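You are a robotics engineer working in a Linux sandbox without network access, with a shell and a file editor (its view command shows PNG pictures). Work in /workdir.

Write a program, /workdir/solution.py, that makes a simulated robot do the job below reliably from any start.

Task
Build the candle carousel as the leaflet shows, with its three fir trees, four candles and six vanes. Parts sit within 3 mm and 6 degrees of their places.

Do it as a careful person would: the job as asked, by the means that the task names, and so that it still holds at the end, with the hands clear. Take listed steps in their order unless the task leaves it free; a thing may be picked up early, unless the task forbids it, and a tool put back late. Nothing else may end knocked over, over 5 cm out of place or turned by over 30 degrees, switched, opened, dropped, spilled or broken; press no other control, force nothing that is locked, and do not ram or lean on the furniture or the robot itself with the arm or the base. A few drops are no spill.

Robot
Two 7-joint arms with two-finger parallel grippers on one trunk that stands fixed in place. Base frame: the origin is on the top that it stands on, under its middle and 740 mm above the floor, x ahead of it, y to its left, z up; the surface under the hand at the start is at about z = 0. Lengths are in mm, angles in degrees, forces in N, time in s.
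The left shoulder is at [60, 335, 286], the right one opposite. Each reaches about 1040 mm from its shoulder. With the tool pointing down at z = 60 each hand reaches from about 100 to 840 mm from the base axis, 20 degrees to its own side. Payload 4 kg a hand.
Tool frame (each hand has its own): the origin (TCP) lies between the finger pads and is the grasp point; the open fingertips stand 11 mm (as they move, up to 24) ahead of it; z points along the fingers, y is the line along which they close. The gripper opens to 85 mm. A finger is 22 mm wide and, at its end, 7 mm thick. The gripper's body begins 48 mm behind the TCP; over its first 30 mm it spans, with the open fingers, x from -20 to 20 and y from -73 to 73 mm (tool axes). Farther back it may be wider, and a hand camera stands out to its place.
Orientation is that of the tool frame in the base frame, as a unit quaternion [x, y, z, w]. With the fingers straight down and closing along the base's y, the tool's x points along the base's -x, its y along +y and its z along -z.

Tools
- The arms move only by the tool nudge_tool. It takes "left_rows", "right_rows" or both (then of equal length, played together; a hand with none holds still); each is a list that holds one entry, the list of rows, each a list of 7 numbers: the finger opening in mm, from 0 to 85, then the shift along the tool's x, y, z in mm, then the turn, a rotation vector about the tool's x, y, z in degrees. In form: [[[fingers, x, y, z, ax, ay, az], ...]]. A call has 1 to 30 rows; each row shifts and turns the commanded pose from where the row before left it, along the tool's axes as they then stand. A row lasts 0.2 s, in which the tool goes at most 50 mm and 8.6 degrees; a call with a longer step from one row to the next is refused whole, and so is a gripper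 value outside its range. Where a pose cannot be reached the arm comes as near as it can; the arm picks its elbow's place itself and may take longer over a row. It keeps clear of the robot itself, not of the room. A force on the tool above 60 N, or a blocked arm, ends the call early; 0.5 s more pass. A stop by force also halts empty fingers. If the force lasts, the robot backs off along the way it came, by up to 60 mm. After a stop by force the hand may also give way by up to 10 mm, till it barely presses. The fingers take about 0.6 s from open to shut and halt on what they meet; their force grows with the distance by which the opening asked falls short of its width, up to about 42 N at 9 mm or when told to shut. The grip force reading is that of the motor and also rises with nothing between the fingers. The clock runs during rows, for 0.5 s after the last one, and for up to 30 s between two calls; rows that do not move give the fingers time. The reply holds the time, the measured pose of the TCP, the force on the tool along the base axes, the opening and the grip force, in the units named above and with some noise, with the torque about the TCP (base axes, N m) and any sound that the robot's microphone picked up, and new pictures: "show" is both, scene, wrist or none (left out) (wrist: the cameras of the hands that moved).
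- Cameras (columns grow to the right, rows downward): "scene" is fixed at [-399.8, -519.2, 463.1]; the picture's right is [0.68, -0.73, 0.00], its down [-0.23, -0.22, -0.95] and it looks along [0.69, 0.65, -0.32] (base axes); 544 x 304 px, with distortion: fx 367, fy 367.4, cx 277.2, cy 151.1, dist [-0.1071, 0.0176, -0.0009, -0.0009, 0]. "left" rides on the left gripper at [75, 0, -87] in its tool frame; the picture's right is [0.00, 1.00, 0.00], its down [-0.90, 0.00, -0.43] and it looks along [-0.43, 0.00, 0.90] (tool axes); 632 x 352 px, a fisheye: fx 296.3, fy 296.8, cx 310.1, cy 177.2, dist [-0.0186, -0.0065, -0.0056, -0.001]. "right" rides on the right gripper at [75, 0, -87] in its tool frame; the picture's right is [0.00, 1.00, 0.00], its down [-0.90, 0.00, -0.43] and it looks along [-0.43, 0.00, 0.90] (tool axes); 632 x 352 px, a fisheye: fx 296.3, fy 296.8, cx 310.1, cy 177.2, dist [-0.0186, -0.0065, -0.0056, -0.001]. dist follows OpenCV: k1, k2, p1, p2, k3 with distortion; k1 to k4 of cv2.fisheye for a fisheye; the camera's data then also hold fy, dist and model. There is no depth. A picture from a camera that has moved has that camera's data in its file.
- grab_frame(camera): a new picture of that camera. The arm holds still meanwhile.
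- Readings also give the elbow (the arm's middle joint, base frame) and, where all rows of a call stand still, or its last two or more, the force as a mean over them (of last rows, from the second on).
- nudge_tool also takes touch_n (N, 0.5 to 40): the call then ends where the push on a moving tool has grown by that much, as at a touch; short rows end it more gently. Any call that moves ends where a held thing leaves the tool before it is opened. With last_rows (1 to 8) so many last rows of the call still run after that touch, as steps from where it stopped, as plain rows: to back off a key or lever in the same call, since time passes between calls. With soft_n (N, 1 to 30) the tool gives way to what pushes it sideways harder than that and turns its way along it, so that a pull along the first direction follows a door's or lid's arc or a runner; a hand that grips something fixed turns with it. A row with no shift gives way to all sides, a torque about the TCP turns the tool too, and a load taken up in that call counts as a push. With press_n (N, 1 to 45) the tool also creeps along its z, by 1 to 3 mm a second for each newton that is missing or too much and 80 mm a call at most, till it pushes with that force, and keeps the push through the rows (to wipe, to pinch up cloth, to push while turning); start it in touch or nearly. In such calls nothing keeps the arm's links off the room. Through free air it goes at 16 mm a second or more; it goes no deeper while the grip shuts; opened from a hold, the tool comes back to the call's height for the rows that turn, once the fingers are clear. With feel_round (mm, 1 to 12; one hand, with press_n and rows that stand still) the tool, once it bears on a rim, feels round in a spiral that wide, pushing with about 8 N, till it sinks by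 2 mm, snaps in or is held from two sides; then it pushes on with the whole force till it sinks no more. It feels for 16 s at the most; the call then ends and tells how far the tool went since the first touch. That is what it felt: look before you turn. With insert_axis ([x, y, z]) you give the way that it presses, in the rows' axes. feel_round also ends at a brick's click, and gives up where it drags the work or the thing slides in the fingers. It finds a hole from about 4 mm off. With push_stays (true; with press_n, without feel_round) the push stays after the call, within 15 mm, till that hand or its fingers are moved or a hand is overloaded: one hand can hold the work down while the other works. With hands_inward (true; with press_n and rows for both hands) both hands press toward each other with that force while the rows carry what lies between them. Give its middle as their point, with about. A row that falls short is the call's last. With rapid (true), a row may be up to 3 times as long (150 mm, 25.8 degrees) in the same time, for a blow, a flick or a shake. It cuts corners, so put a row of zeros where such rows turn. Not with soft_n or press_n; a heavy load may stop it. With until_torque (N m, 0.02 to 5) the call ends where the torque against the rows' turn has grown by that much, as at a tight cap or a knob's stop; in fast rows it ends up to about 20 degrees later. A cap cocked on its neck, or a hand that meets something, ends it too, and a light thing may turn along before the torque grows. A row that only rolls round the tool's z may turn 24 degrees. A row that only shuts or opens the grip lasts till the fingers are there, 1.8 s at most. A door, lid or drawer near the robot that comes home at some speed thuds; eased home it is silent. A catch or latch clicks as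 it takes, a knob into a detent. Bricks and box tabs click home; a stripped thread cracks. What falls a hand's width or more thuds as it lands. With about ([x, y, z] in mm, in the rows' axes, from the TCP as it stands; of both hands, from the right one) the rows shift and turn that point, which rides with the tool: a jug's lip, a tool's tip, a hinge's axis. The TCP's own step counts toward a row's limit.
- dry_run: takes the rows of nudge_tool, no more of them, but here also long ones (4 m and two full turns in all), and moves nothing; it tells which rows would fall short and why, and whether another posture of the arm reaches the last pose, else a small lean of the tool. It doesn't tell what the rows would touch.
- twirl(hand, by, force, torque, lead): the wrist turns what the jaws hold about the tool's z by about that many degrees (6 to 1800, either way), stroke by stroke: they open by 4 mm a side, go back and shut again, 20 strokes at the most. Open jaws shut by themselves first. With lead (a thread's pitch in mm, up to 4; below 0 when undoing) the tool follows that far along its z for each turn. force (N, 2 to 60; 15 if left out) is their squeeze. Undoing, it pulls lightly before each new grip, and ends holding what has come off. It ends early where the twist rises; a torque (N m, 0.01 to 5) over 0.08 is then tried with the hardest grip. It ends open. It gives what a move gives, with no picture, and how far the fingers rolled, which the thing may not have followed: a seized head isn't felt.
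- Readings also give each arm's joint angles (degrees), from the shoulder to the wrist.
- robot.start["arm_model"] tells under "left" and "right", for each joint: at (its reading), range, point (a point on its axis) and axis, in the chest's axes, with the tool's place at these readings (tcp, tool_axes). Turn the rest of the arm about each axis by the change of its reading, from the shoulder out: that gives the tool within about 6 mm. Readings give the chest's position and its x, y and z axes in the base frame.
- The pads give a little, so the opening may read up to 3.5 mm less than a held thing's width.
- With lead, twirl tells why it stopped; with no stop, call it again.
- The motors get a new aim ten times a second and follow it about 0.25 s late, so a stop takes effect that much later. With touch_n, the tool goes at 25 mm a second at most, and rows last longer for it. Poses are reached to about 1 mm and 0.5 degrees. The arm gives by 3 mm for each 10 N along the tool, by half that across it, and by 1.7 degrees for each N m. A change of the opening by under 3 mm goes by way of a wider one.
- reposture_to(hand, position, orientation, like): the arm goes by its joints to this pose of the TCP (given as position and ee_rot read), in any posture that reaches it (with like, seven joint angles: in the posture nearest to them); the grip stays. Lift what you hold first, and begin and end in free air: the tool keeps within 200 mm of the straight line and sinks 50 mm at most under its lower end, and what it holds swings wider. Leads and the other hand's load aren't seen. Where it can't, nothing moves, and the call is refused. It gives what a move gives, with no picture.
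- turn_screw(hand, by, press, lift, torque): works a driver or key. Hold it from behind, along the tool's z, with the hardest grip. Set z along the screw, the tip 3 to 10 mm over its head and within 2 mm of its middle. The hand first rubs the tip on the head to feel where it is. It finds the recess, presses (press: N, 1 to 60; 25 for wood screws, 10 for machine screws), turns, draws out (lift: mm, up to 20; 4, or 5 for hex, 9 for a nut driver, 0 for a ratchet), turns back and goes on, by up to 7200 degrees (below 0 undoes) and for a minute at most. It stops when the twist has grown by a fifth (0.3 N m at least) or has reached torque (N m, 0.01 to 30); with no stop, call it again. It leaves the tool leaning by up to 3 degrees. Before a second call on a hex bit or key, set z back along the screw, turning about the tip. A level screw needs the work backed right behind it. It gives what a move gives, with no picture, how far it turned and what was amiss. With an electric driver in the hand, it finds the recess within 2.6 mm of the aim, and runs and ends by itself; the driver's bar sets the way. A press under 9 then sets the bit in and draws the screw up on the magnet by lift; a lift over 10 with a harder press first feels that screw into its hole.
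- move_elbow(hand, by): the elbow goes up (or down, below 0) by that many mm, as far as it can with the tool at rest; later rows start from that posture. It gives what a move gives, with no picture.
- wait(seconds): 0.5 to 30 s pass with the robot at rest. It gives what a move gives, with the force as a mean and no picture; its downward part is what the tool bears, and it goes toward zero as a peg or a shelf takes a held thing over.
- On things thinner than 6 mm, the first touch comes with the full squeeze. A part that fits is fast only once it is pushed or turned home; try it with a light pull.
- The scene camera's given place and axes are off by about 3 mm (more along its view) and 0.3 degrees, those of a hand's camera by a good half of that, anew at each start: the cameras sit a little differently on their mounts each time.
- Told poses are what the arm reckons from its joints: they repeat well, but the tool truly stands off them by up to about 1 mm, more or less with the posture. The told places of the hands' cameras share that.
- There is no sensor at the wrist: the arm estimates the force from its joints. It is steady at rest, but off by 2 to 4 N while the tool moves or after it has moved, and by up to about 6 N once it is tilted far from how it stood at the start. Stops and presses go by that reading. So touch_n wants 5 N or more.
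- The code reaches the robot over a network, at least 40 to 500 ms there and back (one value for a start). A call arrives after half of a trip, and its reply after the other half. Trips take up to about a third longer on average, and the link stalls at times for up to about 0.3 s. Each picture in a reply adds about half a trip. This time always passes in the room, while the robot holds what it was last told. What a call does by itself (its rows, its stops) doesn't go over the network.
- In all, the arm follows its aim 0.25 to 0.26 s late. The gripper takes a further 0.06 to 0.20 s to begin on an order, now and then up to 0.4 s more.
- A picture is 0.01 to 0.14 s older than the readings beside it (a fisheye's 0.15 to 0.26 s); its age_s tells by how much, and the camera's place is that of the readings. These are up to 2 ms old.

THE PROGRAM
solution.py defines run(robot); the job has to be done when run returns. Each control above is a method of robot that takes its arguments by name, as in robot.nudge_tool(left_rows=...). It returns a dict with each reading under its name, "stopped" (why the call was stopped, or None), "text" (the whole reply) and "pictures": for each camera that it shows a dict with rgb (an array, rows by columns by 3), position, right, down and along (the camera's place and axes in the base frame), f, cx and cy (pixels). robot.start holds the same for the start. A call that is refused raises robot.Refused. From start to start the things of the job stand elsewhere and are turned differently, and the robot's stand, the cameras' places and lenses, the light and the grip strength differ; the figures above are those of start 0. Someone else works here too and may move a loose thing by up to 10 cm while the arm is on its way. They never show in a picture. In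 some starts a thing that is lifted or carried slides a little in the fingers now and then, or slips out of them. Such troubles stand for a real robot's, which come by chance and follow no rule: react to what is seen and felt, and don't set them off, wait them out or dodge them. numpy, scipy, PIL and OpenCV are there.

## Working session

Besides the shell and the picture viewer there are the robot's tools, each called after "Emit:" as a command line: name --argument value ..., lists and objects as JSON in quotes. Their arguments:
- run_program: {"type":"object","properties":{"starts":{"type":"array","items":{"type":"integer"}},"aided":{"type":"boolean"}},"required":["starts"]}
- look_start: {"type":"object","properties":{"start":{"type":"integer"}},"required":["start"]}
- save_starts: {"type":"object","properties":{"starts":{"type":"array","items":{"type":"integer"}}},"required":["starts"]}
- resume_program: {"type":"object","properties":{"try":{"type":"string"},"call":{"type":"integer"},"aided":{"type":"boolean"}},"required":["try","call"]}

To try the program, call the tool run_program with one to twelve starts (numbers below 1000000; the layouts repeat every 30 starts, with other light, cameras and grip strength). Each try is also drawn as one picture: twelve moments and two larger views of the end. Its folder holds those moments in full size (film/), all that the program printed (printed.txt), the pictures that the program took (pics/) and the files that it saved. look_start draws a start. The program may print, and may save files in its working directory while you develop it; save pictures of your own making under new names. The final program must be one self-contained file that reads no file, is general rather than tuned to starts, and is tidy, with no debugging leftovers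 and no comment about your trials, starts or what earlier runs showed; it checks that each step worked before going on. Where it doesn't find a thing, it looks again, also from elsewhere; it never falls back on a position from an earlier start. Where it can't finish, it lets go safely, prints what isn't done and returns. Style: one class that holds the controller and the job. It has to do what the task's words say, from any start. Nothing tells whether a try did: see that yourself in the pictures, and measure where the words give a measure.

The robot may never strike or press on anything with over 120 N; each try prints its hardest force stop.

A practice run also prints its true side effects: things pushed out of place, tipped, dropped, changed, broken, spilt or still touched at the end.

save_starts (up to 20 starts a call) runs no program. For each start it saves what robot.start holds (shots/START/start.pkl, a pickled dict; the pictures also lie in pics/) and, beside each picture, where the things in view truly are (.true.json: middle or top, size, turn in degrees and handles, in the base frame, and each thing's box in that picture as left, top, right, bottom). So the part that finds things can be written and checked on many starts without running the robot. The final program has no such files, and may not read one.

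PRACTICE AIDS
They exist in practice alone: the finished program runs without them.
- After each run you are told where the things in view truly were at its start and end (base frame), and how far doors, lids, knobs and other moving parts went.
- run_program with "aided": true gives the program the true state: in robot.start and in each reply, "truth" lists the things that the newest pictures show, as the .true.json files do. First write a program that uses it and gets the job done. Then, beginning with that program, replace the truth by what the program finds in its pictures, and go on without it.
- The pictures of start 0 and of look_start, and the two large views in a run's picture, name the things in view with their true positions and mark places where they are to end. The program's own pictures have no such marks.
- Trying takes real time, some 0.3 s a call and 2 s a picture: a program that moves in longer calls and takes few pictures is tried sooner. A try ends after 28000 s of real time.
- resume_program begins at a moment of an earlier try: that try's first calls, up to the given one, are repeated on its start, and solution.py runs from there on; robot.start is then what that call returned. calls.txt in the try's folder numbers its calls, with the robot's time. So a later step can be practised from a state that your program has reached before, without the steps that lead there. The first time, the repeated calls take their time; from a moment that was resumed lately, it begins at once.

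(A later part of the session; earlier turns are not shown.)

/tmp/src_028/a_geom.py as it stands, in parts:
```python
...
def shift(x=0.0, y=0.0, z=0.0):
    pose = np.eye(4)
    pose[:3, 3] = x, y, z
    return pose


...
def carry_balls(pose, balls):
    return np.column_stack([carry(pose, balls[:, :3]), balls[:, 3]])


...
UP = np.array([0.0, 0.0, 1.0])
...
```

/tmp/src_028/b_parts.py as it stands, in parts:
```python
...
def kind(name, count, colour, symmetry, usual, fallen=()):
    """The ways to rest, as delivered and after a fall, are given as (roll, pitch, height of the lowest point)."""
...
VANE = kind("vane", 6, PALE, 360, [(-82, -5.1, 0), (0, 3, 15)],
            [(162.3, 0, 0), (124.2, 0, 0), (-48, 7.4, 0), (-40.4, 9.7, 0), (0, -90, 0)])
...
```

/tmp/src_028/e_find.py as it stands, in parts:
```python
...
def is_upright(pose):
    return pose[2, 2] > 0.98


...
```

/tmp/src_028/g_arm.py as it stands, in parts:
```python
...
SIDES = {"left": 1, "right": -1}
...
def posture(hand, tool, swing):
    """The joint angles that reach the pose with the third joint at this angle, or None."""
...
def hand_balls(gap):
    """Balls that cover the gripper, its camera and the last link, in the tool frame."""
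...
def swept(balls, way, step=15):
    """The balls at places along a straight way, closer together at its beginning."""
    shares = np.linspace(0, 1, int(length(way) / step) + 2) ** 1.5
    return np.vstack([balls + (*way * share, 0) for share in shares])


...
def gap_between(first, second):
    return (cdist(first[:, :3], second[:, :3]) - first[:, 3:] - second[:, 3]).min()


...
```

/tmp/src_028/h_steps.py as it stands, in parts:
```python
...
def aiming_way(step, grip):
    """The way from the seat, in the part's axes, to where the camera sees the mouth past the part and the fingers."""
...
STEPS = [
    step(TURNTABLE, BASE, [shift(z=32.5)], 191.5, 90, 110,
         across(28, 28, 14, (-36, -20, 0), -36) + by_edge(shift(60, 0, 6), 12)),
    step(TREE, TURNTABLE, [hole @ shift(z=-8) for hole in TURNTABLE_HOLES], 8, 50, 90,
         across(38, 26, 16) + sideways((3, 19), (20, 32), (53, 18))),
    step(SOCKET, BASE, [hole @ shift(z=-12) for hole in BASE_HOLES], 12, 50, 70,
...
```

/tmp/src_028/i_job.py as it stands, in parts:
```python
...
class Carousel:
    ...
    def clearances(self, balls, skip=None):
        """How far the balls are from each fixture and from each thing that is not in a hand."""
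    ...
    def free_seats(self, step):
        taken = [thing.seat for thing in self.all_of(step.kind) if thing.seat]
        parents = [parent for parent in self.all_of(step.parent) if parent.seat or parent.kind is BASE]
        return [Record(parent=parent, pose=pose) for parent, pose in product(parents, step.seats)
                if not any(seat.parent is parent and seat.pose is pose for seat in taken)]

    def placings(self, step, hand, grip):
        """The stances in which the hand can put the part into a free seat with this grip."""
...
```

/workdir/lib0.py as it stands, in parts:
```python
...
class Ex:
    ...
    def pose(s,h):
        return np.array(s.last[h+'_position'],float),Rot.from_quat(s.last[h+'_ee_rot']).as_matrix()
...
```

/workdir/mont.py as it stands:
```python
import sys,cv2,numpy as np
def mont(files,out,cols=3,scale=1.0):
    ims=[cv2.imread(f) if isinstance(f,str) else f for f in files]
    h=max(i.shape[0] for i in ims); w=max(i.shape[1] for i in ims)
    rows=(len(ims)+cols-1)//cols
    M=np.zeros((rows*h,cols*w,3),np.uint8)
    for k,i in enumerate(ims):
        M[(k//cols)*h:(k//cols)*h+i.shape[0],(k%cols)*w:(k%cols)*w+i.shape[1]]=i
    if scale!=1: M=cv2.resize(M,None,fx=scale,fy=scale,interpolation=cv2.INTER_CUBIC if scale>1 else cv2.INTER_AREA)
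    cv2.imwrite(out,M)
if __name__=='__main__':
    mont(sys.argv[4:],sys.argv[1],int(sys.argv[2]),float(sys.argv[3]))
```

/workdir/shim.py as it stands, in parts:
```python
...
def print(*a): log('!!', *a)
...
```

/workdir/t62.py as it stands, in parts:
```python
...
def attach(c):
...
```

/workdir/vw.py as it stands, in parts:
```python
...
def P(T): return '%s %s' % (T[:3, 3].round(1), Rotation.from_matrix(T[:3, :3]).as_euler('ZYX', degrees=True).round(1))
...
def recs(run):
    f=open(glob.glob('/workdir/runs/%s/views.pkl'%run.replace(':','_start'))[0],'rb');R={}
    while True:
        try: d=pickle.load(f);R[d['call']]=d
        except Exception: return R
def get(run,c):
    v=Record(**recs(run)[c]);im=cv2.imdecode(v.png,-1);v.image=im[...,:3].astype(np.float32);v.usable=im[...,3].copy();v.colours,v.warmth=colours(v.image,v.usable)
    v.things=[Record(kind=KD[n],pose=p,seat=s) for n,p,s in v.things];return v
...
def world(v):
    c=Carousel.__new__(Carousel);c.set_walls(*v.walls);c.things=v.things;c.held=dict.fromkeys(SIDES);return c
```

View /workdir/v/a.png

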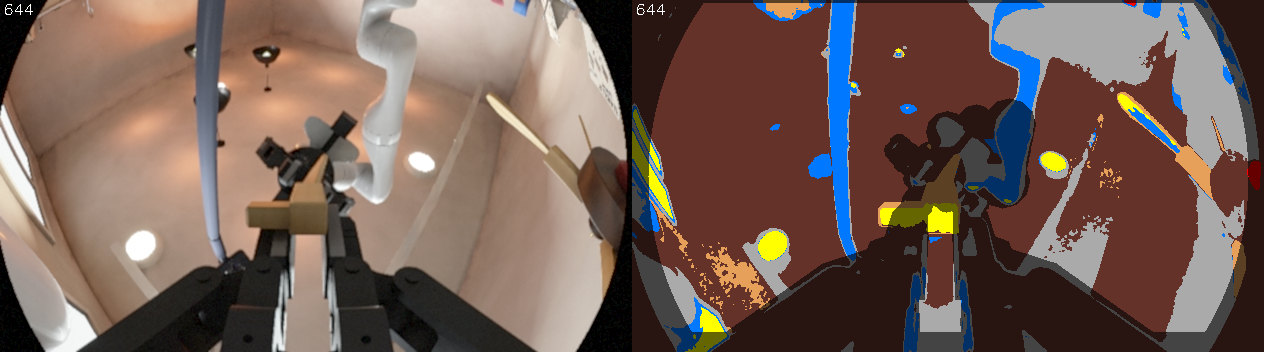

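```bash
cd /workdir && grep -v '^  c' /tmp/mock16/log.txt | tail -48 | cut -c1-170; grep -v '^  c' runs/028_start1115/log.txt | sed -n '/PUT hub/,$p' | grep -v 'locate\|grip ' | cut -c1-150 | head -80; cat shim.py mock.py
```

```text
PUT candle left [194.3 321.   96.6] [ -4.1  20.  180. ] cost 1.6
PICK column [479.3 609.5  -1.1] left grip 0 [479.3 609.5 113.9] [ 30.   0. 180.] cost 0.0 cpu 0.1
PUT column left [249.8 251.8 184.4] [-64.1   0.  180. ] cost 1.4
PICK hub [557.2 602.2  -0.5] left grip 0 [557.2 602.2  48.5] [-64.4   0.  180. ] cost 0.1 cpu 0.2
PUT hub left [249.8 251.8 228.4] [-154.1    0.   180. ] cost 1.1
PICK vane [115.7 526.5   4.4] left grip 71 [128.7 504.1  30.6] [ 72.2  24.9 171.2] cost 2.0 cpu 0.6
MEET left ['[481.4   7.6  97. ] [  90.   55. -180.]', '[481.4 -69.9 124.8] [ -38.8   41.8 -140.3]'] cpu 0.3
MEET right ['[480.1 -62.  134. ] [  26.8  -24.2 -140.9]', '[480.1  14.7  86.2] [ 90.  45. 180.]'] cpu 0.2
PUT vane left [246.9 211.3 227.9] [ 85.9   0.  180. ] cost 1.9
PICK vane [268.5 512.   15.3] left grip 0 [268.7 497.8  56.6] [ 90.9  -3.  180. ] cost 2.8 cpu 0.3
DRAW
PUT vane left [252.7 292.3 227.9] [-94.1   0.  180. ] cost 2.0
PICK vane [415.8 420.7   4.4] left grip 70 [393.5 406.6  29.5] [-12.1   5.1 172. ] cost 2.0 cpu 0.5
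MEET left ['[481.4   7.3  91.6] [  90.   45. -180.]', '[481.4 -63.1 132.9] [ -44.8   35.1 -149.9]'] cpu 0.4
MEET right ['[480.1 -62.  134. ] [  26.8  -24.2 -140.9]', '[480.1  14.7  86.2] [ 90.  45. 180.]'] cpu 0.2
PUT vane left [213.3 234.1 227.9] [ 25.9   0.  180. ] cost 2.6
PICK vane [406.1 559.5  15.1] left grip 0 [406.  573.7  56.4] [-89.5  -3.  180. ] cost 2.3 cpu 0.2
DRAW
PUT vane left [286.3 269.5 227.9] [-154.1    0.  -180. ] cost 2.5
PICK vane [271.4 668.2   3.9] left grip 70 [263.  643.2  29. ] [ 27.1   5.1 172. ] cost 3.4 cpu 0.5
MEET left ['[481.4   7.3  91.6] [ 90.  45. 180.]', '[481.4 -63.1 132.9] [ -44.8   35.1 -149.9]'] cpu 0.4
MEET right ['[480.1 -62.  134. ] [  26.8  -24.2 -140.9]', '[480.1  14.7  86.2] [ 90.  45. 180.]'] cpu 0.2
PUT vane left [283.4 229.  227.9] [145.9   0.  180. ] cost 4.6
PICK vane [543.5 510.3   4.4] left grip 70 [567.5 521.3  29.5] [160.2   5.1 172. ] cost 2.2 cpu 0.4
MEET left ['[481.4   7.3  91.6] [ 90.  45. 180.]', '[481.4 -63.1 132.9] [ -44.8   35.1 -149.9]'] cpu 0.5
MEET right ['[480.1 -62.  134. ] [  26.8  -24.2 -140.9]', '[480.1  14.7  86.2] [ 90.  45. 180.]'] cpu 0.2
MEET left ['[480.1  14.7  86.2] [ 90.  45. 180.]', '[480.1 -62.  134. ] [  26.8  -24.2 -140.9]'] cpu 0.1
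MEET right ['[480.1 -62.  134. ] [  26.8  -24.2 -140.9]', '[480.1  14.7  86.2] [ 90.  45. 180.]'] cpu 0.1
MEET left ['[480.1  14.7  86.2] [ 90.  45. 180.]', '[480.1 -62.  134. ] [  26.8  -24.2 -140.9]'] cpu 0.1
MEET right ['[480.1 -62.  134. ] [  26.8  -24.2 -140.9]', '[480.1  14.7  86.2] [ 90.  45. 180.]'] cpu 0.1
MEET left ['[480.1  14.7  86.2] [ 90.  45. 180.]', '[480.1 -62.  134. ] [  26.8  -24.2 -140.9]'] cpu 0.1
LAYDOWN
SEEK vane [501.2 -56.5   6. ] [  9.5 -90.    0. ]
!! Traceback (most recent call last):
  File "/workdir/mock.py", line 52, in <module>
    try: c.build()
         ~~~~~~~^^
  File "<string>", line 1802, in build
  File "<string>", line 1790, in try_to
  File "<string>", line 1779, in advance
  File "<string>", line 1885, in seek
  File "<string>", line 1375, in seek
  File "<string>", line 1364, in in_a_seat
  File "<string>", line 603, in settle_seated
  File "<string>", line 552, in colour_matches
AttributeError: 'types.SimpleNamespace' object has no attribute 'colours'

END 1052 s sim, 134 s real, 535 calls
PUT hub left [393.4 353.5 228.7] [ 113.5    0.  -180. ] cost 0.9
 LOWERED hub height 0.3 calls 3 off [ 0.9 -0.2]
MEET left ['[490.3  -0.6  81.8] [-122.9  -41.4 -156.9]', '[466.2 -35.8 143.5] [ -52.    39.6 -153.5]'] cpu 1.5
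MEET right ['[451.5 -57.4 123.7] [  23.   -14.2 -149.9]', '[497.1   9.7  96.8] [ 46.3  25.1 157.9]'] cpu 0.5
PUT vane left [366.1 324.3 224.8] [ 46.5   0.1 179.8] cost 2.4
 LOWERED vane height -0.0 calls 9 off [0.3 0.5]
MEET left ['[481.1   7.   91.3] [  90.3   45.2 -179.8]', '[481.4 -63.2 132.8] [ -44.6   35.2 -149.7]'] cpu 0.2
MEET right ['[480.  -61.7 133.9] [  26.6  -24.  -140.9]', '[480.2  14.7  86.3] [ 89.8  44.8 179.8]'] cpu 0.2
PUT vane left [382.3 392.3 226.1] [-73.2   0.6 179.9] cost 2.0
 LOWERED vane height -0.1 calls 3 off [ 0.1 -0.5]
DRAW
 rack 0.66 [ 0.5 -0.3  0.1]
 rack 0.46 [-0.1  0.4  0. ]
 rack 0.68 [-0.1  0.5  0.1]
PUT vane left [405.4 315.  226. ] [107.2   0.7 179.9] cost 2.6
 LOWERED vane height -0.2 calls 3 off [0.4 0.6]
MEET left ['[481.1   7.  151. ] [  90.3   44.8 -179.8]', '[481.4 -62.9 193.1] [ -44.7   35.  -149.9]'] cpu 1.1
MEET right ['[480.1 -61.8 194.1] [  26.7  -23.9 -141.1]', '[480.2  14.7 146.5] [ 89.5  44.6 179.7]'] cpu 0.8
PUT vane left [353.  363.5 225.7] [-13.2  -0.3 179.8] cost 3.0
 LOWERED vane height -0.4 calls 3 off [-0.3 -0.2]
MEET left ['[489.7  -0.1  83.1] [-122.8  -41.8 -156.8]', '[466.2 -36.1 143.4] [ -51.8   39.9 -153.2]'] cpu 1.9
MEET right ['[451.2 -57.5 123.6] [  23.   -14.2 -150. ]', '[497.2   9.6  96.9] [ 46.   25.  157.8]'] cpu 0.8
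PUT vane left [422.1 383.6 224.9] [-132.7    0.1  179.7] cost 2.9
 LOWERED vane height 1.2 calls 3 off [-0.5 -0.1]
MEET left ['[481.5   6.9 151.6] [ 90.   45.1 180. ]', '[481.4 -63.1 192.9] [ -44.5   35.1 -149.7]'] cpu 1.0
!! Setback: the vane left the left hand
SEEK vane [459.9   7.  172.4] [-89.6 -45.1 -90.1]
  drift 327 [ 12.9  31.   -1.2 105.3 -61.5  50.6 -59.9] [  0 -15   0  70   0  62   0]
!! Setback: the left hand did not get to its goal: stopped (left hand): the held thing left the tool; the commanded pose is now the measured one
SEEK vane [459.9   7.  172.4] [-89.6 -45.1 -90.1]
SEEK got 0.81 [474.1 -87.9   4. ] [157.1  -5.1 -82. ]  cpu 17
MEET right ['[408.4 -47.3  91.4] [ 90.1 -45.2 179.9]', '[408.6  23.2 132.8] [ 135.2   35.4 -149.8]'] cpu 0.9
MEET left ['[339.2  21.3 134. ] [-153.3  -24.  -141. ]', '[340.  -54.7  86.4] [ -89.7   44.8 -179.8]'] cpu 3.0
MEET right ['[340.3 -53.3  86.1] [ -89.7   44.5 -179.8]', '[339.9  21.6 134.3] [-153.4  -23.8 -141.2]'] cpu 0.4
MEET left ['[339.5  21.8 134.2] [-153.2  -24.1 -141.1]', '[339.9 -54.7  86.4] [-90.1  44.8 179.9]'] cpu 0.5
MEET right ['[340.2 -54.6  85.2] [-90.2  45.3 179.8]', '[339.9  22.2 133.8] [-153.4  -24.3 -140.6]'] cpu 0.4
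MEET left ['[339.7  21.7 134.1] [-153.2  -24.1 -141. ]', '[339.8 -54.7  86.4] [-90.4  44.8 179.7]'] cpu 0.5
MEET right ['[340.2 -54.5  85.9] [-90.1  45.  179.9]', '[339.9  22.1 133.9] [-153.2  -24.3 -140.8]'] cpu 0.5
LAYDOWN
SEEK vane [332.9   8.7   5.9] [-54.6 -89.7 -25.9]
SEEK got 0.67 [335.6  10.3   6. ] [111.9 -90.  166.6]  cpu 10
MEET left ['[340.   22.1 133.5] [ 26.6  24.2 140.7]', '[340.1 -54.7  86.2] [ -89.5   45.1 -179.7]'] cpu 1.9
MEET right ['[340.2 -54.3  87. ] [ -90.   45. -180.]', '[339.9  22.  134. ] [-153.3  -24.2 -140.9]'] cpu 1.6
MEET left ['[339.9  22.1 134.2] [-153.3  -24.1 -140.9]', '[339.9 -54.7  86.3] [ -89.9   44.9 -180. ]'] cpu 0.4
MEET right ['[340.1 -54.6  85.7] [-90.2  45.3 179.8]', '[339.9  22.3 133.7] [-153.3  -24.4 -140.5]'] cpu 0.5
MEET left ['[340.2  22.1 134.1] [-153.3  -24.  -141. ]', '[339.8 -54.7  86.4] [-90.5  44.7 179.7]'] cpu 0.4
MEET right ['[340.2 -54.6  85.8] [-90.1  45.1 179.9]', '[339.9  22.1 133.9] [-153.4  -24.2 -140.7]'] cpu 0.4
MEET left ['[340.5  22.4 134. ] [-153.3  -24.  -141. ]', '[339.9 -54.7  86.4] [-90.1  44.8 179.9]'] cpu 0.4
LAYDOWN
SEEK vane [338.9   8.5   0. ] [-135.1    0.3   -0. ]
SEEK got 0.85 [336.2  11.7   4.2] [-133.8   -5.1  -82. ]  cpu 16
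MEET right ['[478.9 -47.1 151.7] [ -89.9   45.1 -180. ]', '[478.6  23.1 192.9] [ 135.2   35.2 -149.8]'] cpu 1.1
MEET left ['[339.7  21.9 134. ] [-153.3  -24.  -141. ]', '[340.1 -54.7  86.4] [ -89.6   44.8 -179.7]'] cpu 0.9
MEET right ['[340.2 -54.2  86.3] [-90.2  45.2 179.9]', '[339.9  22.2 133.8] [-153.4  -24.3 -140.6]'] cpu 0.5
MEET left ['[339.4  21.6 134.1] [-153.2  -24.1 -141.1]', '[339.9 -54.7  86.4] [-90.1  44.8 179.9]'] cpu 0.4
MEET right ['[340.2 -54.5  85.7] [-90.1  45.2 179.9]', '[339.9  22.2 133.8] [-153.2  -24.4 -140.7]'] cpu 0.4
MEET left ['[340.4  22.5 134.2] [-153.4  -24.  -140.9]', '[339.9 -54.7  86.3] [-90.1  44.9 180. ]'] cpu 0.4
MEET right ['[340.2 -54.3  86.4] [-90.   44.8 180. ]', '[339.9  21.9 134.1] [-153.2  -24.1 -141. ]'] cpu 0.4
LAYDOWN
SEEK vane [333.7   9.2   5.9] [-98.  -89.6  17.6]
SEEK got 0.66 [333.3   8.6   5.8] [107.1 -90.  171.4]  cpu 8
MEET left ['[340.4  22.  133.6] [ 26.2  24.  140.4]', '[339.8 -54.7  86.1] [-90.4  45.2 179.7]'] cpu 1.6
MEET right ['[340.2 -54.6  85.4] [ -89.9   45.1 -179.9]', '[339.9  22.1 133.9] [-153.3  -24.2 -140.8]'] cpu 1.6
MEET left ['[339.8  22.  134.1] [-153.2  -24.1 -141.1]', '[339.8 -54.7  86.4] [-90.3  44.7 179.8]'] cpu 0.4
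MEET right ['[340.2 -53.4  86.3] [-90.7  43.9 179.5]', '[339.9  21.2 134.7] [-152.6  -23.9 -142. ]'] cpu 0.4
MEET left ['[340.6  22.3 134.2] [-153.3  -23.9 -141.2]', '[339.5 -54.7  86.5] [-91.2  44.6 179.2]'] cpu 0.4
MEET right ['[340.2 -54.5  85.3] [-90.3  45.1 179.8]', '[339.9  22.1 133.9] [-153.3  -24.3 -140.8]'] cpu 0.3
MEET left ['[339.7  21.9 134.2] [-153.2  -24.  -141.1]', '[339.8 -54.7  86.4] [-90.4  44.7 179.7]'] cpu 0.3
LAYDOWN
SEEK vane [338.6   8.3   0. ] [-135.     0.1   -0. ]
SEEK got 0.89 [331.6  14.4   3.4] [-132.7    9.7  -40.4]  cpu 11
PUT vane left [441.6 342.8 227.8] [-12.2  -2.9 179.6] cost 1.9
 LOWERED vane height -0.2 calls 3 off [0.3 0.2]
INSPECT
!! inspected: least 0.53 tree, highest 1.3 tree vanes [182.5 181.8 183.  182.1 182.7 182.7]
!! The carousel is built.
END 2219 s sim, 2715 s real, 1179 calls


# ======== development shim
import warnings; warnings.filterwarnings("ignore", "Gimbal")
import pickle, time, builtins, traceback
np.set_printoptions(suppress=True, linewidth=200, precision=1)
DROPS = {}
_log = open('log.txt', 'w')
def log(*a): builtins.print(*a, file=_log, flush=True)
def print(*a): log('!!', *a)
def P(T): return '%s %s' % (T[:3, 3], Rotation.from_matrix(T[:3, :3]).as_euler('ZYX', degrees=True))
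_sl = settle_loose
def settle_loose(v, k, p, t):
    r = _sl(v, k, p, t)
    if k is VANE_RACK: log(' rack %.2f' % r[1], (r[0] - p)[:3, 3])
    return r
class Logged(Carousel):
    calls = 0; depth = 0
    def __init__(s, robot):
        s.shots = open('views.pkl', 'wb'); s.t0 = time.time(); s.rng = np.random.default_rng(int(robot.start['pictures']['left']['rgb'].sum())); super().__init__(robot); log('offsets', s.offsets)
    def command(s, hand, goal, control, **a):
        s.calls += 1
        try: return super().command(hand, goal, control, **a)
        except s.robot.Refused as x: log('!! refused', x, s.joints(hand), np.array(a.get('like', 0)), s.joints(OTHER_HAND[hand])); raise
        finally:
            r = s.reading
            if 'show' not in a: log('  c%d %.0fs' % (s.calls, r['clock']), hand[0], 'rep' if 'like' in a else 'gl', {k: v for k, v in a.items() if k.endswith('_n')} or '', goal[:3, 3], 'err', (s.tool(hand) - goal)[:3, 3], 'F', np.array(r[hand + '_force']), 'gap', s.gap(hand), (r['stopped'] or '')[:14] + (r['stopped'] or '')[30:62], ('!!arm %.0f' % m) if (m := s.clearances(arm_balls(hand, s.joints(hand))).min()) < 15 else '')
    def look(s, hand):
        v = super().look(hand); v.call = s.calls
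        d = {k: x for k, x in vars(v).items() if k not in ('image', 'colours', 'warmth', 'usable')}
        d.update(hand=hand, png=cv2.imencode('.png', np.dstack([v.image.astype(np.uint8), v.usable]))[1], things=[(t.kind.name, t.pose, t.seat is not None) for t in s.things], truth=s.reading.get('truth'), walls=(s.back, s.side), gap=s.gap(hand), held={h: x and (x.thing.kind.name, x.pose) for h, x in s.held.items()})
        pickle.dump(d, s.shots); s.shots.flush(); log('  c%d look' % s.calls, hand[0]); return v
    def locate(s, t, views, *a, **k):
        p = t.pose
        try: return super().locate(t, views, *a, **k)
        finally: log(' locate', t.kind.name, 'merit %.2f' % t.merit, P(t.pose), 'd', (t.pose - p)[:3, 3], twist(p, t.pose))
    def measure_grip(s, h, *a, **k):
        H = s.held[h]; p = inverse(H.pose)
        try: return super().measure_grip(h, *a, **k)
        finally: q = inverse(H.pose); log(' grip', H.thing.kind.name, 'merit %.2f' % H.thing.merit, 'at', q[:3, 3], 'd', (q - p)[:3, 3], p[:3, :3] @ twist(p, q))
    def survey(s):
        super().survey(); log('walls', s.back, s.side)
        for t in s.things: log(' found', t.kind.name, '%.2f' % t.merit, P(t.pose))
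    def choose_pick(s, step, t):
        t0 = time.process_time(); r = super().choose_pick(step, t)
        if not r: return log('!! nopick', t.kind.name, P(t.pose))
        g, st = r; log('PICK', t.kind.name, t.pose[:3, 3], st.hand, 'grip', [x is g for x in step.grips].index(True), P(st.tool), 'cost %.1f' % st.cost, 'cpu %.1f' % (time.process_time() - t0)); return r
    def put_in(s, step, st): log('PUT', step.kind.name, st.hand, P(st.tool), 'cost %.1f' % st.cost); return super().put_in(step, st)
    def route(s, h, g, **k):
        r = super().route(h, g, **k)
        if r is None:
            B = np.vstack([s.body(h, q) for q in np.linspace(s.joints(h), g.joints, 30)]); c = s.clearances(B); o = s.body(OTHER_HAND[h], s.joints(OTHER_HAND[h]))
            log(' noroute', h, s.joints(h), g.joints, [(i, round(c[i])) for i in np.flatnonzero(c < 20).tolist()], 'arm %.0f goal %.0f' % (gap_between(B, o), gap_between(s.body(h, g.joints), o)))
        return r
    def follow(s, h, poses, **o):
        if DROPS and s.held[h] and len(poses) > 3 and not o and s.rng.random() < DROPS.get(s.held[h].thing.kind.name, 0):
            n = s.held[h].thing.kind.name; DROPS[n] *= .3; super().follow(h, poses[:s.rng.integers(1, len(poses))]); log('DROP', n, P(s.held[h].thing.pose)); s.fingers(h, s.held[h].width + 10); s.fingers(h, 0)
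        return super().follow(h, poses, **o)
    def swing(s, h, a, b):
        if DROPS and s.held[h] and not s.held[OTHER_HAND[h]] and s.rng.random() < DROPS.get(s.held[h].thing.kind.name, 0) * .2:
            n = s.held[h].thing.kind.name; DROPS[n] *= .3; super().swing(h, a, Record(joints=a.joints + s.rng.uniform(.2, .9) * (b.joints - a.joints))); log('DROP carried', n, P(s.held[h].thing.pose)); s.fingers(h, s.held[h].width + 10); s.fingers(h, 0)
        try: return super().swing(h, a, b)
        finally:
            e = length(links(h, s.joints(h))[0] - links(h, b.joints)[0])
            if e > 60 or np.abs(s.joints(h) - b.joints).max() > 45: log('  drift %.0f' % e, s.joints(h), b.joints)
    def shove(s, t): t0 = time.process_time(); r = super().shove(t); log('!! SHOVE', t.kind.name, P(t.pose), r, 'cpu %.0f' % (time.process_time() - t0)); return r
    def draw_out(s, *a): log('DRAW'); return super().draw_out(*a)
    def lay_down(s, *a): log('LAYDOWN'); return super().lay_down(*a)
    def seek(s):
        t = s.lost[0]; log('SEEK', t.kind.name, P(t.pose)); t0 = time.process_time(); super().seek(); t = s.things[-1]; log('SEEK got %.2f' % t.merit, P(t.pose), 'seated' * bool(t.seat), 'cpu %.0f' % (time.process_time() - t0))
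    def inspect(s):
        log('INSPECT'); super().inspect(); T = [t for t in s.things if t.seat]; D = [t.pose[2, 3] - (t.seat.parent.pose @ t.seat.pose)[2, 3] for t in T]
        log('!! inspected: least %.2f %s, highest %.1f %s' % (*min((t.merit, t.kind.name) for t in T), max(D), T[np.argmax(D)].kind.name), 'vanes', np.array([t.pose[2, 3] for t in s.all_of(VANE)]))
    def set_down(s, *a, **k): log('SETDOWN'); return super().set_down(*a, **k)
    def meeting(s, *a):
        t0 = time.process_time(); r = super().meeting(*a); log('MEET', a[0], r and [P(x.tool) for x in r], 'cpu %.1f' % (time.process_time() - t0)); return r
    def lower_into(s, h, *a):
        c = s.calls; n = s.held[h].thing.kind.name; super().lower_into(h, *a); r = s.tool(h)[2, 3] - a[0][2, 3]; log(' LOWERED', n, 'height', r and round(r, 1), 'calls', s.calls - c, 'off', (s.tool(h) - a[0])[:3, 3] @ np.array([np.cross(a[0][:3, 1], UP), a[0][:3, 1]]).T); return r
def run(robot):
    c = Logged(robot)
    try: c.build()
    except BaseException: log('!!', traceback.format_exc()); raise
    finally: log('END %.0f s sim, %.0f s real, %d calls' % (c.reading['clock'], time.time() - c.t0, c.calls))
import sys,os,glob
src=open('/workdir/solution.py').read(); os.makedirs('/tmp/mock%s'%sys.argv[1],exist_ok=True); os.chdir('/tmp/mock%s'%sys.argv[1]); exec(src)
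class Fake:
    class Refused(Exception): pass
    def __init__(s,n): s.start=pickle.load(open(f'/workdir/shots/{n}/start.pkl','rb')); s.r=dict(s.start); s.T={h:frame(Rotation.from_quat(s.r[h+'_ee_rot']).as_matrix(),s.r[h+'_position']) for h in SIDES}
    def put(s,h,T,q):
        s.T[h]=T; s.r=dict(s.r); s.r[h+'_position']=T[:3,3]; s.r[h+'_ee_rot']=Rotation.from_matrix(T[:3,:3]).as_quat()
        if q is not None: s.r[h+'_joint angles']=q
        return s.r
    def reposture_to(s,hand,position,orientation,like):
        s.r['clock']+=1+abs(np.subtract(like,s.r[hand+'_joint angles'])).max()/20
        return s.put(hand,frame(Rotation.from_quat(orientation).as_matrix(),position),like)
    def nudge_tool(s,**a):
        h='left' if 'left_rows' in a else 'right';T=s.T[h]
        for r in a[h+'_rows'][0]: T=T@frame(Rotation.from_rotvec(r[4:],degrees=True).as_matrix(),r[1:4]); s.r['clock']+=.2
        s.r['clock']+=.7; s.r[h+'_finger_gap']=r[0] or s.width[h]
        return s.put(h,T,posture(h,T,s.r[h+'_joint angles'][2]) if s.r[h+'_joint angles'][1]>-40 else None)
class Mock(Logged):
    pass
    def look(s,h):
        assert s.calls<1500
        return Record(tool=s.tool(h))
    def locate(s,*a,**k): return True
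    def check(s,*a): pass
    def inspect(s): s.inspected=True
    def swing(s,h,a,b): super().swing(h,a,b); s.reading=s.robot.put(h,s.robot.T[h],b.joints)
    def measure_grip(s,*a,**k): return 0
    def take(s,h,t,g,*a): s.robot.width[h]=g.width; return super().take(h,t,g,*a)
    def lower_into(s,h,goal,*a): s.glide(h,goal,4)
import re
n=sys.argv[1]
for f in sorted(glob.glob('/workdir/runs/0[01]*/log.txt'))[::-1]:
    t=open(f).read()
    if int(re.search(r'start(\d+)',f)[1])%30==int(n) and 'walls' in t and t.count(' found ')>=20: break
else: sys.exit('none for '+n)
A=lambda s:np.array(s.split(),float)
B,W=map(float,re.search(r'walls (\S+) (\S+)',t).groups())
F=[(m,frame(Rotation.from_euler('ZYX',A(e),degrees=True).as_matrix(),A(p))) for m,p,e in re.findall(r'\n found (\D+) \S+ \[(.*?)\] \[(.*?)\]',t)]
def find_wall(v,axis,across,along): return B if axis==0 else (W if W<across[1] else None)
def find_leaflet(v,b,s): return [new_thing(LEAFLET,F[0][1],1)]
def search(v,k,*a): return [new_thing(k,p,1) for m,p in F if m==k.name][:k.count]
def settle_loose(v,k,p,t): return p,1
def fit(v,m,pose,*a,**k): return pose,1
if os.environ.get('MOVE'):
    rng=np.random.default_rng(int(os.environ['MOVE'])+int(n));KD={k.name:k for k in KINDS+[LEAFLET]}
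    w=Carousel.__new__(Carousel);w.set_walls(B,W);w.held={};w.things=[new_thing(KD[m],p,1) for m,p in F if m!='base'];p=[p for m,p in F if m=='base'][0]
    for k in range(200):
        T=shift(*spokes(1,rng.uniform(0,360))[0]*rng.uniform(50,100))@p
        if w.clearances(as_balls(carry(T,BASE.model.cloud),0))[1:].min()>8: log('!! moved',p[:2,3],T[:2,3]);p[:]=T;break
    else: log('no room');sys.exit()
r=Fake(n); r.width={}; c=Mock(r)
try: c.build()
except Exception: log('!!',traceback.format_exc())
log('END %.0f s sim, %.0f s real, %d calls' % (c.reading['clock'], time.time() - c.t0, c.calls))
```

```bash
cd /workdir && cat t62.py | head -30; grep -n "MEET\|look" runs/028_start1115/log.txt | sed -n '/c7[0-4][0-9] look/,+1p' | head -20; grep -v '^  c' runs/028_start1115/log.txt | tail -42 | head -22 | cut -c1-150
```

```text
from vw import *
import time
def attach(c):
    for t in c.things:
        t.failures=[];t.merit=1
    for t in c.things:
        if t.seat:
            st=[s for s in STEPS if s.kind is t.kind][0]
            par,sp=min(product(c.all_of(st.parent),st.seats),key=lambda p:apart(p[0].pose@p[1],t.pose))
            t.seat=Record(parent=par,pose=sp)
    c.lost=[]
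rng=np.random.default_rng(0)
for run,calls in [('025:202',[845,848,851,854]),('025:202',[917,920,922,929]),('025:199',None),('025:200',None),('025:208',None),('025:219',None)]:
    calls=calls or sorted(recs(run))[-4:]
    views=[get(run,k) for k in calls]
    for trial in range(4):
        v=get(run,calls[-1]);c=world(v);attach(c)
        b=c.all_of(BASE)[0];true=b.pose
        off=[0,20,60,100][trial];a=rng.uniform(0,6.28)
        c.move(b,shift(off*np.cos(a),off*np.sin(a))@spin(b.pose,rng.uniform(-20,20)*(off>0)))
        t=time.time()
        try:c.locate(b,views if trial%2==0 else views[:1],turns=False)
        except Setback as e: print(e)
        print(run,off,'%.2f'%b.merit,(b.pose-true)[:3,3].round(1),twist(true,b.pose).round(1),'%.1fs'%(time.time()-t))
943:  c705 look r
945:MEET right ['[340.2 -54.6  85.2] [-90.2  45.3 179.8]', '[339.9  22.2 133.8] [-153.4  -24.3 -140.6]'] cpu 0.4
949:  c709 look r
951:  c710 look l
957:  c716 look l
959:MEET left ['[339.7  21.7 134.1] [-153.2  -24.1 -141. ]', '[339.8 -54.7  86.4] [-90.4  44.8 179.7]'] cpu 0.5
963:  c720 look l
965:  c721 look r
971:  c727 look r
973:MEET right ['[340.2 -54.5  85.9] [-90.1  45.  179.9]', '[339.9  22.1 133.9] [-153.2  -24.3 -140.8]'] cpu 0.5
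977:  c731 look r
979:  c732 look l
985:  c738 look l
1002:  c752 look r
 grip vane merit 0.86 at [-12.1  17.  100.4] d [ 0.  -0.   0.1] [ 0.1  0.2 -0. ]
 grip vane merit 0.88 at [11.8  0.3 42.1] d [-0.2  0.3  0.1] [-0.3 -2.1 -0.5]
MEET right ['[340.2 -53.4  86.3] [-90.7  43.9 179.5]', '[339.9  21.2 134.7] [-152.6  -23.9 -142. ]'] cpu 0.4
 grip vane merit 0.93 at [11.9  0.3 42. ] d [ 0.1  0.  -0.1] [0.  0.3 0. ]
 grip vane merit 0.89 at [-10.8  17.4 100.7] d [ 1.7 -0.1  0.7] [ 0.2  1.2 -0.2]
MEET left ['[340.6  22.3 134.2] [-153.3  -23.9 -141.2]', '[339.5 -54.7  86.5] [-91.2  44.6 179.2]'] cpu 0.4
 grip vane merit 0.89 at [-10.7  17.3 100.8] d [ 0.  -0.   0.1] [ 0.   0.1 -0. ]
 grip vane merit 0.80 at [11.6  0.2 41.1] d [-0.4  0.2 -0.9] [ 0.   0.1 -0.2]
MEET right ['[340.2 -54.5  85.3] [-90.3  45.1 179.8]', '[339.9  22.1 133.9] [-153.3  -24.3 -140.8]'] cpu 0.3
 grip vane merit 0.88 at [11.7  0.2 40.8] d [ 0.1  0.  -0.3] [-0.2 -0.  -0.2]
 grip vane merit 0.89 at [-12.1  17.1 100.3] d [ 0.4 -0.4  0.3] [ 0.3  0.6 -0.1]
MEET left ['[339.7  21.9 134.2] [-153.2  -24.  -141.1]', '[339.8 -54.7  86.4] [-90.4  44.7 179.7]'] cpu 0.3
 grip vane merit 0.89 at [-12.1  17.  100.5] d [-0.  -0.   0.2] [ 0.1  0.1 -0.1]
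 grip vane merit 0.80 at [11.9  0.2 41.6] d [-0.1  0.2 -0.4] [ 0.   0.1 -0. ]
LAYDOWN
SEEK vane [338.6   8.3   0. ] [-135.     0.1   -0. ]
SEEK got 0.89 [331.6  14.4   3.4] [-132.7    9.7  -40.4]  cpu 11
PICK vane [331.6  14.4   3.4] left grip 21 [330.6 -20.7  34.1] [-132.7    9.7  153.6] cost 1.7 cpu 0.8
 locate vane merit 0.95 [331.8  14.7   3.3] [-132.8    9.7  -40.4] d [ 0.2  0.3 -0. ] [ 0.   0.1 -0.1]
 grip vane merit 0.90 at [-22.3  -0.2  41.9] d [-1.3 -0.2 -0.1] [ 0.4 -2.9  0.1]
PUT vane left [441.6 342.8 227.8] [-12.2  -2.9 179.6] cost 1.9
 grip vane merit 0.74 at [-23.2  -0.4  43.1] d [-0.9 -0.3  1.2] [ 0.5 -0.8  0.1]
```

```bash
cd /workdir && sed -n '3,11p' t62.py >> vw.py && cat > t67.py <<'EOF'
from vw import *
v=get('028:1115',716);c=world(v);attach(c)
c.things=[t for t in c.things if t.seat or t.kind is not VANE]
st=STEPS[-1]
print([P(s.parent.pose@s.pose) for s in c.free_seats(st)],c.back,c.side,P(c.things[0].pose))
for i,g in enumerate(st.grips):
    if not g.places or not is_upright(g.skew): continue
    for h in SIDES:
        seat=c.free_seats(st)[0];pose=seat.parent.pose@seat.pose;tool=shift(z=1.5)@pose@g.pose;way=pose[:3,:3]@aiming_way(st,g)
        pl=c.placings(st,h,g)
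        q=[posture(h,T,s) for s in (0,30,-30) for T in (tool,shift(*way)@tool)]
        balls=swept(carry_balls(tool,hand_balls(22)),way)
        cl=c.clearances(balls)
        print(i,h,P(g.pose),'gc %.1f'%g.cost,aiming_way(st,g),[round(s.cost,1) for s in pl],''.join('-' if x is None else 'x' for x in q),cl.min().round(1),cl.argmin(),None if q[0] is None else q[0].round(0))
for k in (705,716,727):
    H=recs('028:1115')[k]['held']
    for h,x in H.items():
        if x:
            g=Record(pose=x[1],width=11,places=True);print(k,h,P(g.pose),aiming_way(st,g),[s.cost for s in c.placings(st,h,g)])
EOF
python3 t67.py
```

```text
['[421.8 347.  183.4] [-12.2   0.    0. ]'] 755.0 945.0 [548.4 344.6   0. ] [0.1 0.  0. ]
0 left [12. -0. 42.] [180.   0. 180.] gc 0.0 [ 0.   0.  45.5] [np.float64(3.5)] xxxx-- 3.8 26 [  -2.   14.    0.  106.    0.   60. -166.]
0 right [12. -0. 42.] [180.   0. 180.] gc 0.0 [ 0.   0.  45.5] [] ------ 3.8 26 None
1 left [12.4 -0.  43.2] [180. -20. 180.] gc 1.7 [ 8.   0.  45.5] [np.float64(5.0)] xxxx-- 4.1 26 [   1.   28.    0.   89.    4.   83. -170.]
1 right [12.4 -0.  43.2] [180. -20. 180.] gc 1.7 [ 8.   0.  45.5] [] ------ 4.1 26 None
2 left [11.6 -0.  43.2] [180.  20. 180.] gc 1.7 [ 0.   0.  45.5] [np.float64(2.6)] xxxxxx 3.9 26 [  -8.    3.    0.  124.  -12.   35. -151.]
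2 right [11.6 -0.  43.2] [180.  20. 180.] gc 1.7 [ 0.   0.  45.5] [] ------ 3.9 26 None
3 left [18.4 -0.  42.2] [180. -36. 180.] gc 3.0 [24.   0.  45.5] [np.float64(5.1)] --xx-- 4.1 26 None
3 right [18.4 -0.  42.2] [180. -36. 180.] gc 3.0 [24.   0.  45.5] [] ------ 4.1 26 None
4 left [ 5.6 -0.  42.2] [180.  36. 180.] gc 3.0 [ 0.   0.  45.5] [np.float64(3.8)] xxxxxx 3.8 26 [ -16.   -2.    0.  139.  -57.   19. -101.]
4 right [ 5.6 -0.  42.2] [180.  36. 180.] gc 3.0 [ 0.   0.  45.5] [] ------ 3.8 26 None
5 left [23.2 -0.  40. ] [180. -50. 180.] gc 4.2 [32.  16.  45.5] [] ------ 4.1 26 None
5 right [23.2 -0.  40. ] [180. -50. 180.] gc 4.2 [32.  16.  45.5] [] ------ 4.1 26 None
6 left [ 0.8 -0.  40. ] [180.  50. 180.] gc 4.2 [ 0.   0.  45.5] [] ------ -5.9 39 None
6 right [ 0.8 -0.  40. ] [180.  50. 180.] gc 4.2 [ 0.   0.  45.5] [] ------ -5.9 39 None
7 left [12.  0. 42.] [  0.   0. 180.] gc 2.0 [ 0.  24.  45.5] [np.float64(2.9)] xxxxxx 3.8 26 [ -2.  14.   0. 106.   0.  60.  14.]
7 right [12.  0. 42.] [  0.   0. 180.] gc 2.0 [ 0.  24.  45.5] [] ------ 3.8 26 None
8 left [11.6  0.  43.2] [  0. -20. 180.] gc 3.7 [-24.   24.   45.5] [np.float64(2.5)] xxxxxx 3.9 26 [ -8.   3.   0. 124. -12.  35.  29.]
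8 right [11.6  0.  43.2] [  0. -20. 180.] gc 3.7 [-24.   24.   45.5] [] ------ 3.9 26 None
9 left [12.4  0.  43.2] [  0.  20. 180.] gc 3.7 [ 0.  24.  45.5] [np.float64(4.1)] xxxxxx 4.1 26 [ 1. 28.  0. 89.  4. 83. 10.]
9 right [12.4  0.  43.2] [  0.  20. 180.] gc 3.7 [ 0.  24.  45.5] [] ------ 4.1 26 None
10 left [ 5.6  0.  42.2] [  0. -36. 180.] gc 5.0 [-40.   24.   45.5] [np.float64(3.7)] xxxxxx 3.8 26 [-16.  -2.   0. 139. -57.  19.  79.]
10 right [ 5.6  0.  42.2] [  0. -36. 180.] gc 5.0 [-40.   24.   45.5] [] ------ 3.8 26 None
11 left [18.4  0.  42.2] [  0.  36. 180.] gc 5.0 [ 0.  32.  45.5] [np.float64(3.9)] xxxxxx 4.1 26 [  3.  40.   0.  74.   6. 101.   9.]
11 right [18.4  0.  42.2] [  0.  36. 180.] gc 5.0 [ 0.  32.  45.5] [] ------ 4.1 26 None
12 left [ 0.8  0.  40. ] [  0. -50. 180.] gc 6.2 [-48.   32.   45.5] [] ------ 3.8 26 None
12 right [ 0.8  0.  40. ] [  0. -50. 180.] gc 6.2 [-48.   32.   45.5] [] ------ 3.8 26 None
13 left [23.2  0.  40. ] [  0.  50. 180.] gc 6.2 [-40.    0.   45.5] [] ------ 4.1 26 None
13 right [23.2  0.  40. ] [  0.  50. 180.] gc 6.2 [-40.    0.   45.5] [] ------ 4.1 26 None
705 right [12. -0. 42.] [180.   0. 180.] [ 0.   0.  45.5] []
716 left [100.    0.   21.5] [ 90.  -35.5 -90. ] [ 0.   0.  45.5] []
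727 right [12. -0. 42.] [180.   0. 180.] [ 0.   0.  45.5] []
```

```bash
cd /workdir && cat > t68.py <<'EOF'
from vw import *
import time
for st in STEPS:
    G=st.grips;U=[i for i,g in enumerate(G) if is_upright(g.skew)]
    print(st.kind.name,len(G),len(U),len(hand_balls(10)))
t=time.time()
F={i:carry_balls(G[i].pose,np.vstack([hand_balls(G[i].width), swept(hand_balls(G[i].opening), -60 * UP)])) for i in U}
for i,h in enumerate(G):
    w=np.vstack([carry_balls(h.pose, hand_balls(round(h.width + play))) for play in (0, 16)])
    o=[(j,round(gap_between(w,F[j]))) for j in U];o=[x for x in o if x[1]>3]
    if i in U: print(i,h.width,'P'*h.places,P(h.pose),'->',' '.join('%d%s:%d'%(j,'P'*G[j].places,g) for j,g in o if G[j].places or G[j].width<12 )[:200]) if h.width<12 or i<14 or any(G[j].places for j,g in o) else 0
print(time.time()-t)
EOF
python3 t68.py
```

```text
turntable 5 5 71
tree 65 65 71
socket 50 50 71
candle 89 89 71
column 71 71 71
hub 8 8 71
vane 286 78 71
0 12 P [12. -0. 42.] [180.   0. 180.] -> 260:7 261:6 262:7 268:7 270:7 271:6 276:49 277:49 278:47 279:47 280:47 281:47 282:11 283:19 284:45 285:45
1 12 P [12.4 -0.  43.2] [180. -20. 180.] -> 260:7 261:6 262:7 263:6 268:7 269:6 270:7 271:6 276:42 277:42 278:24 279:24 280:40 281:40 284:39 285:39
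2 12 P [11.6 -0.  43.2] [180.  20. 180.] -> 260:7 261:6 262:7 268:7 270:7 271:6 276:47 277:47 278:43 279:43 280:43 281:43 282:11 283:31 284:41 285:41
3 12 P [18.4 -0.  42.2] [180. -36. 180.] -> 260:7 261:6 262:7 263:6 268:7 269:6 270:7 271:6 276:19 277:19 280:28 281:28 284:27 285:27
4 12 P [ 5.6 -0.  42.2] [180.  36. 180.] -> 260:7 261:6 262:7 263:6 268:7 269:6 270:7 271:6 276:49 277:49 278:45 279:45 280:45 281:45 282:18 283:40 284:44 285:44
5 12 P [23.2 -0.  40. ] [180. -50. 180.] -> 260:7 261:5 262:7 263:5 268:7 269:5 270:7 271:5 280:15 281:15 284:14 285:14
6 12 P [ 0.8 -0.  40. ] [180.  50. 180.] -> 260:7 261:5 262:7 263:5 268:7 269:5 270:7 271:5 276:51 277:51 278:47 279:47 280:47 281:47 282:27 283:42 284:47 285:47
7 12 P [12.  0. 42.] [  0.   0. 180.] -> 260:7 261:6 262:7 268:7 270:7 271:6 276:49 277:49 278:30 279:30 280:47 281:47 282:11 283:11 284:45 285:45
8 12 P [11.6  0.  43.2] [  0. -20. 180.] -> 260:7 261:6 262:7 268:7 270:7 271:6 276:47 277:47 278:43 279:43 280:43 281:43 282:11 283:31 284:41 285:41
9 12 P [12.4  0.  43.2] [  0.  20. 180.] -> 260:7 261:6 262:7 263:6 268:7 269:6 270:7 271:6 276:25 277:25 280:40 281:40 282:5 283:5 284:39 285:39
10 12 P [ 5.6  0.  42.2] [  0. -36. 180.] -> 260:7 261:6 262:7 263:6 268:7 269:6 270:7 271:6 276:49 277:49 278:45 279:45 280:45 281:45 282:18 283:40 284:44 285:44
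11 12 P [18.4  0.  42.2] [  0.  36. 180.] -> 260:7 261:6 262:7 263:6 268:7 269:6 270:7 271:6 280:28 281:28 284:27 285:27
12 12 P [ 0.8  0.  40. ] [  0. -50. 180.] -> 260:7 261:5 262:7 263:5 268:7 269:5 270:7 271:5 276:51 277:51 278:47 279:47 280:47 281:47 282:27 283:42 284:47 285:47
13 12 P [23.2  0.  40. ] [  0.  50. 180.] -> 260:7 261:5 262:7 263:5 268:7 269:5 270:7 271:5 280:14 281:14 284:14 285:14
260 8  [  0.  -20.5   0. ] [90. 90.  0.] -> 0P:7 1P:7 2P:7 3P:7 4P:7 5P:7 6P:7 7P:7 8P:7 9P:7 10P:7 11P:7 12P:7 13P:7 276:46 277:46 278:50 279:50 280:45 281:45 282:46 283:46
261 8  [  0.  -21.7   0.4] [-90.  70. 180.] -> 0P:7 1P:6 2P:6 3P:6 4P:6 5P:6 6P:6 7P:7 8P:6 9P:6 10P:6 11P:6 12P:6 13P:6 276:41 277:41 278:45 279:45 280:42 281:42 282:41 283:41
262 8  [ -0.  -20.5   0. ] [-90. -90.   0.] -> 0P:7 1P:7 2P:7 3P:7 4P:7 5P:7 6P:7 7P:7 8P:7 9P:7 10P:7 11P:7 12P:7 13P:7 276:46 277:46 278:50 279:50 280:45 281:45 282:46 283:46
263 8  [ -0.  -21.7   0.4] [  90.  -70. -180.] -> 1P:6 3P:6 4P:6 5P:6 6P:6 9P:6 10P:6 11P:6 12P:6 13P:6 276:41 277:41 278:45 279:45 280:42 281:42 282:41 283:41
264 8  [  0.  -20.7  12.4] [-90.  54. 180.] -> 276:36 277:36 278:37 279:37 280:35 281:35 282:34 283:34 284:14 285:14
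265 8  [  0.  -18.5  -5.2] [90. 40.  0.] -> 276:51 277:51 278:51 279:51 280:49 281:36 282:50 283:50
266 8  [ -0.  -20.7  12.4] [ 90. -54. 180.] -> 276:36 277:36 278:37 279:37 280:35 281:35 282:34 283:34 284:14 285:14
267 8  [ -0.  -18.5  -5.2] [-90. -40.   0.] -> 276:51 277:51 278:51 279:51 280:49 281:36 282:50 283:50
268 8  [ 0.  20.5 -0. ] [ 90. -90.   0.] -> 0P:7 1P:7 2P:7 3P:7 4P:7 5P:7 6P:7 7P:7 8P:7 9P:7 10P:7 11P:7 12P:7 13P:7 276:41 277:41 278:40 279:40 280:42 281:42 283:7 284:40 285:40
269 8  [ 0.  21.7  0.4] [ -90.  -70. -180.] -> 1P:6 3P:6 4P:6 5P:6 6P:6 9P:6 10P:6 11P:6 12P:6 13P:6 276:39 277:39 278:39 279:39 280:41 281:41 284:38 285:38
270 8  [-0.  20.5 -0. ] [-90.  90.   0.] -> 0P:7 1P:7 2P:7 3P:7 4P:7 5P:7 6P:7 7P:7 8P:7 9P:7 10P:7 11P:7 12P:7 13P:7 276:41 277:41 278:40 279:40 280:42 281:42 282:8 283:8 284:40 285:40
271 8  [-0.  21.7  0.4] [ 90.  70. 180.] -> 0P:7 1P:6 2P:6 3P:6 4P:6 5P:6 6P:6 7P:7 8P:6 9P:6 10P:6 11P:6 12P:6 13P:6 276:39 277:39 278:39 279:39 280:41 281:41 284:38 285:38
272 8  [ 0.  20.7 12.4] [ -90.  -54. -180.] -> 276:40 277:40 278:40 279:40 280:43 281:43 284:39 285:39
273 8  [ 0.  18.5 -5.2] [ 90. -40.  -0.] -> 276:47 277:47 278:44 279:44 280:45 281:45 282:41 283:41 284:43 285:43
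274 8  [-0.  20.7 12.4] [ 90.  54. 180.] -> 276:40 277:40 278:40 279:40 280:43 281:43 284:39 285:39
275 8  [-0.  18.5 -5.2] [-90.  40.   0.] -> 276:47 277:47 278:44 279:44 280:45 281:45 282:41 283:41 284:43 285:43
276 3  [100.    0.   21.5] [ 90.  -35.5 -90. ] -> 0P:50 1P:43 2P:47 3P:20 4P:48 6P:51 7P:50 8P:47 9P:26 10P:48 12P:51 260:46 261:42 262:46 263:42 264:37 265:52 266:37 267:52 268:42 269:40 270:42 271:40 272:40 273:49 274:40 275:49
277 3  [100.    0.   21.5] [-90.   35.5  90. ] -> 0P:50 1P:43 2P:47 3P:20 4P:48 6P:51 7P:50 8P:47 9P:26 10P:48 12P:51 260:46 261:42 262:46 263:42 264:37 265:52 266:37 267:52 268:42 269:40 270:42 271:40 272:40 273:49 274:40 275:49
278 3  [95.3  9.2 28.1] [ 140.9  -24.2 -116.8] -> 0P:48 1P:25 2P:43 4P:45 6P:47 7P:30 8P:43 10P:45 12P:47 260:50 261:45 262:50 263:45 264:38 265:52 266:38 267:52 268:42 269:40 270:42 271:40 272:19 273:47 274:19 275:47
279 3  [95.3  9.2 28.1] [-39.1  24.2 116.8] -> 0P:48 1P:25 2P:43 4P:45 6P:47 7P:30 8P:43 10P:45 12P:47 260:50 261:45 262:50 263:45 264:38 265:52 266:38 267:52 268:42 269:40 270:42 271:40 272:41 273:47 274:41 275:47
280 3  [95.3 -9.2 14.9] [ 39.1 -24.2 -63.2] -> 0P:48 1P:41 2P:43 3P:29 4P:45 5P:17 6P:47 7P:48 8P:43 9P:41 10P:45 11P:29 12P:47 13P:14 260:45 261:43 262:45 263:43 264:36 265:49 266:36 267:49 268:44 269:42 270:44 271:42 272:43 273:48 274:43 275:48
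281 3  [95.3 -9.2 14.9] [-140.9   24.2   63.2] -> 0P:48 1P:41 2P:43 3P:29 4P:45 5P:17 6P:47 7P:48 8P:43 9P:41 10P:45 11P:29 12P:47 13P:14 260:42 261:43 262:42 263:43 264:36 265:28 266:36 267:28 268:44 269:42 270:44 271:42 272:43 273:48 274:43 275:48
282 3  [84.  13.  30.8] [ 180.     0.  -125.5] -> 0P:11 1P:4 2P:11 4P:18 6P:27 7P:11 8P:11 9P:5 10P:18 12P:27 260:46 261:42 262:46 263:42 264:36 265:51 266:36 267:51 270:9 273:42 275:42
283 3  [84.  13.  30.8] [  0.    0.  125.5] -> 0P:19 1P:4 2P:31 4P:40 6P:42 7P:11 8P:31 9P:5 10P:40 12P:42 260:46 261:42 262:46 263:42 264:36 265:51 266:36 267:51 268:7 270:9 273:42 275:42
284 3  [ 84.  -13.   12.2] [  0.    0.  -54.5] -> 0P:46 1P:41 2P:41 3P:29 4P:44 5P:16 6P:47 7P:46 8P:41 9P:41 10P:44 11P:29 12P:47 13P:16 264:15 266:15 268:42 269:40 270:42 271:40 272:40 273:45 274:40 275:45
285 3  [ 84.  -13.   12.2] [180.    0.   54.5] -> 0P:46 1P:41 2P:41 3P:29 4P:44 5P:16 6P:47 7P:46 8P:41 9P:41 10P:44 11P:29 12P:47 13P:16 264:15 266:15 268:42 269:40 270:42 271:40 272:40 273:45 274:40 275:45
5.429288625717163<sys>:0: UserWarning: Gimbal lock detected. Setting third angle to zero since it is not possible to uniquely determine all angles.
```

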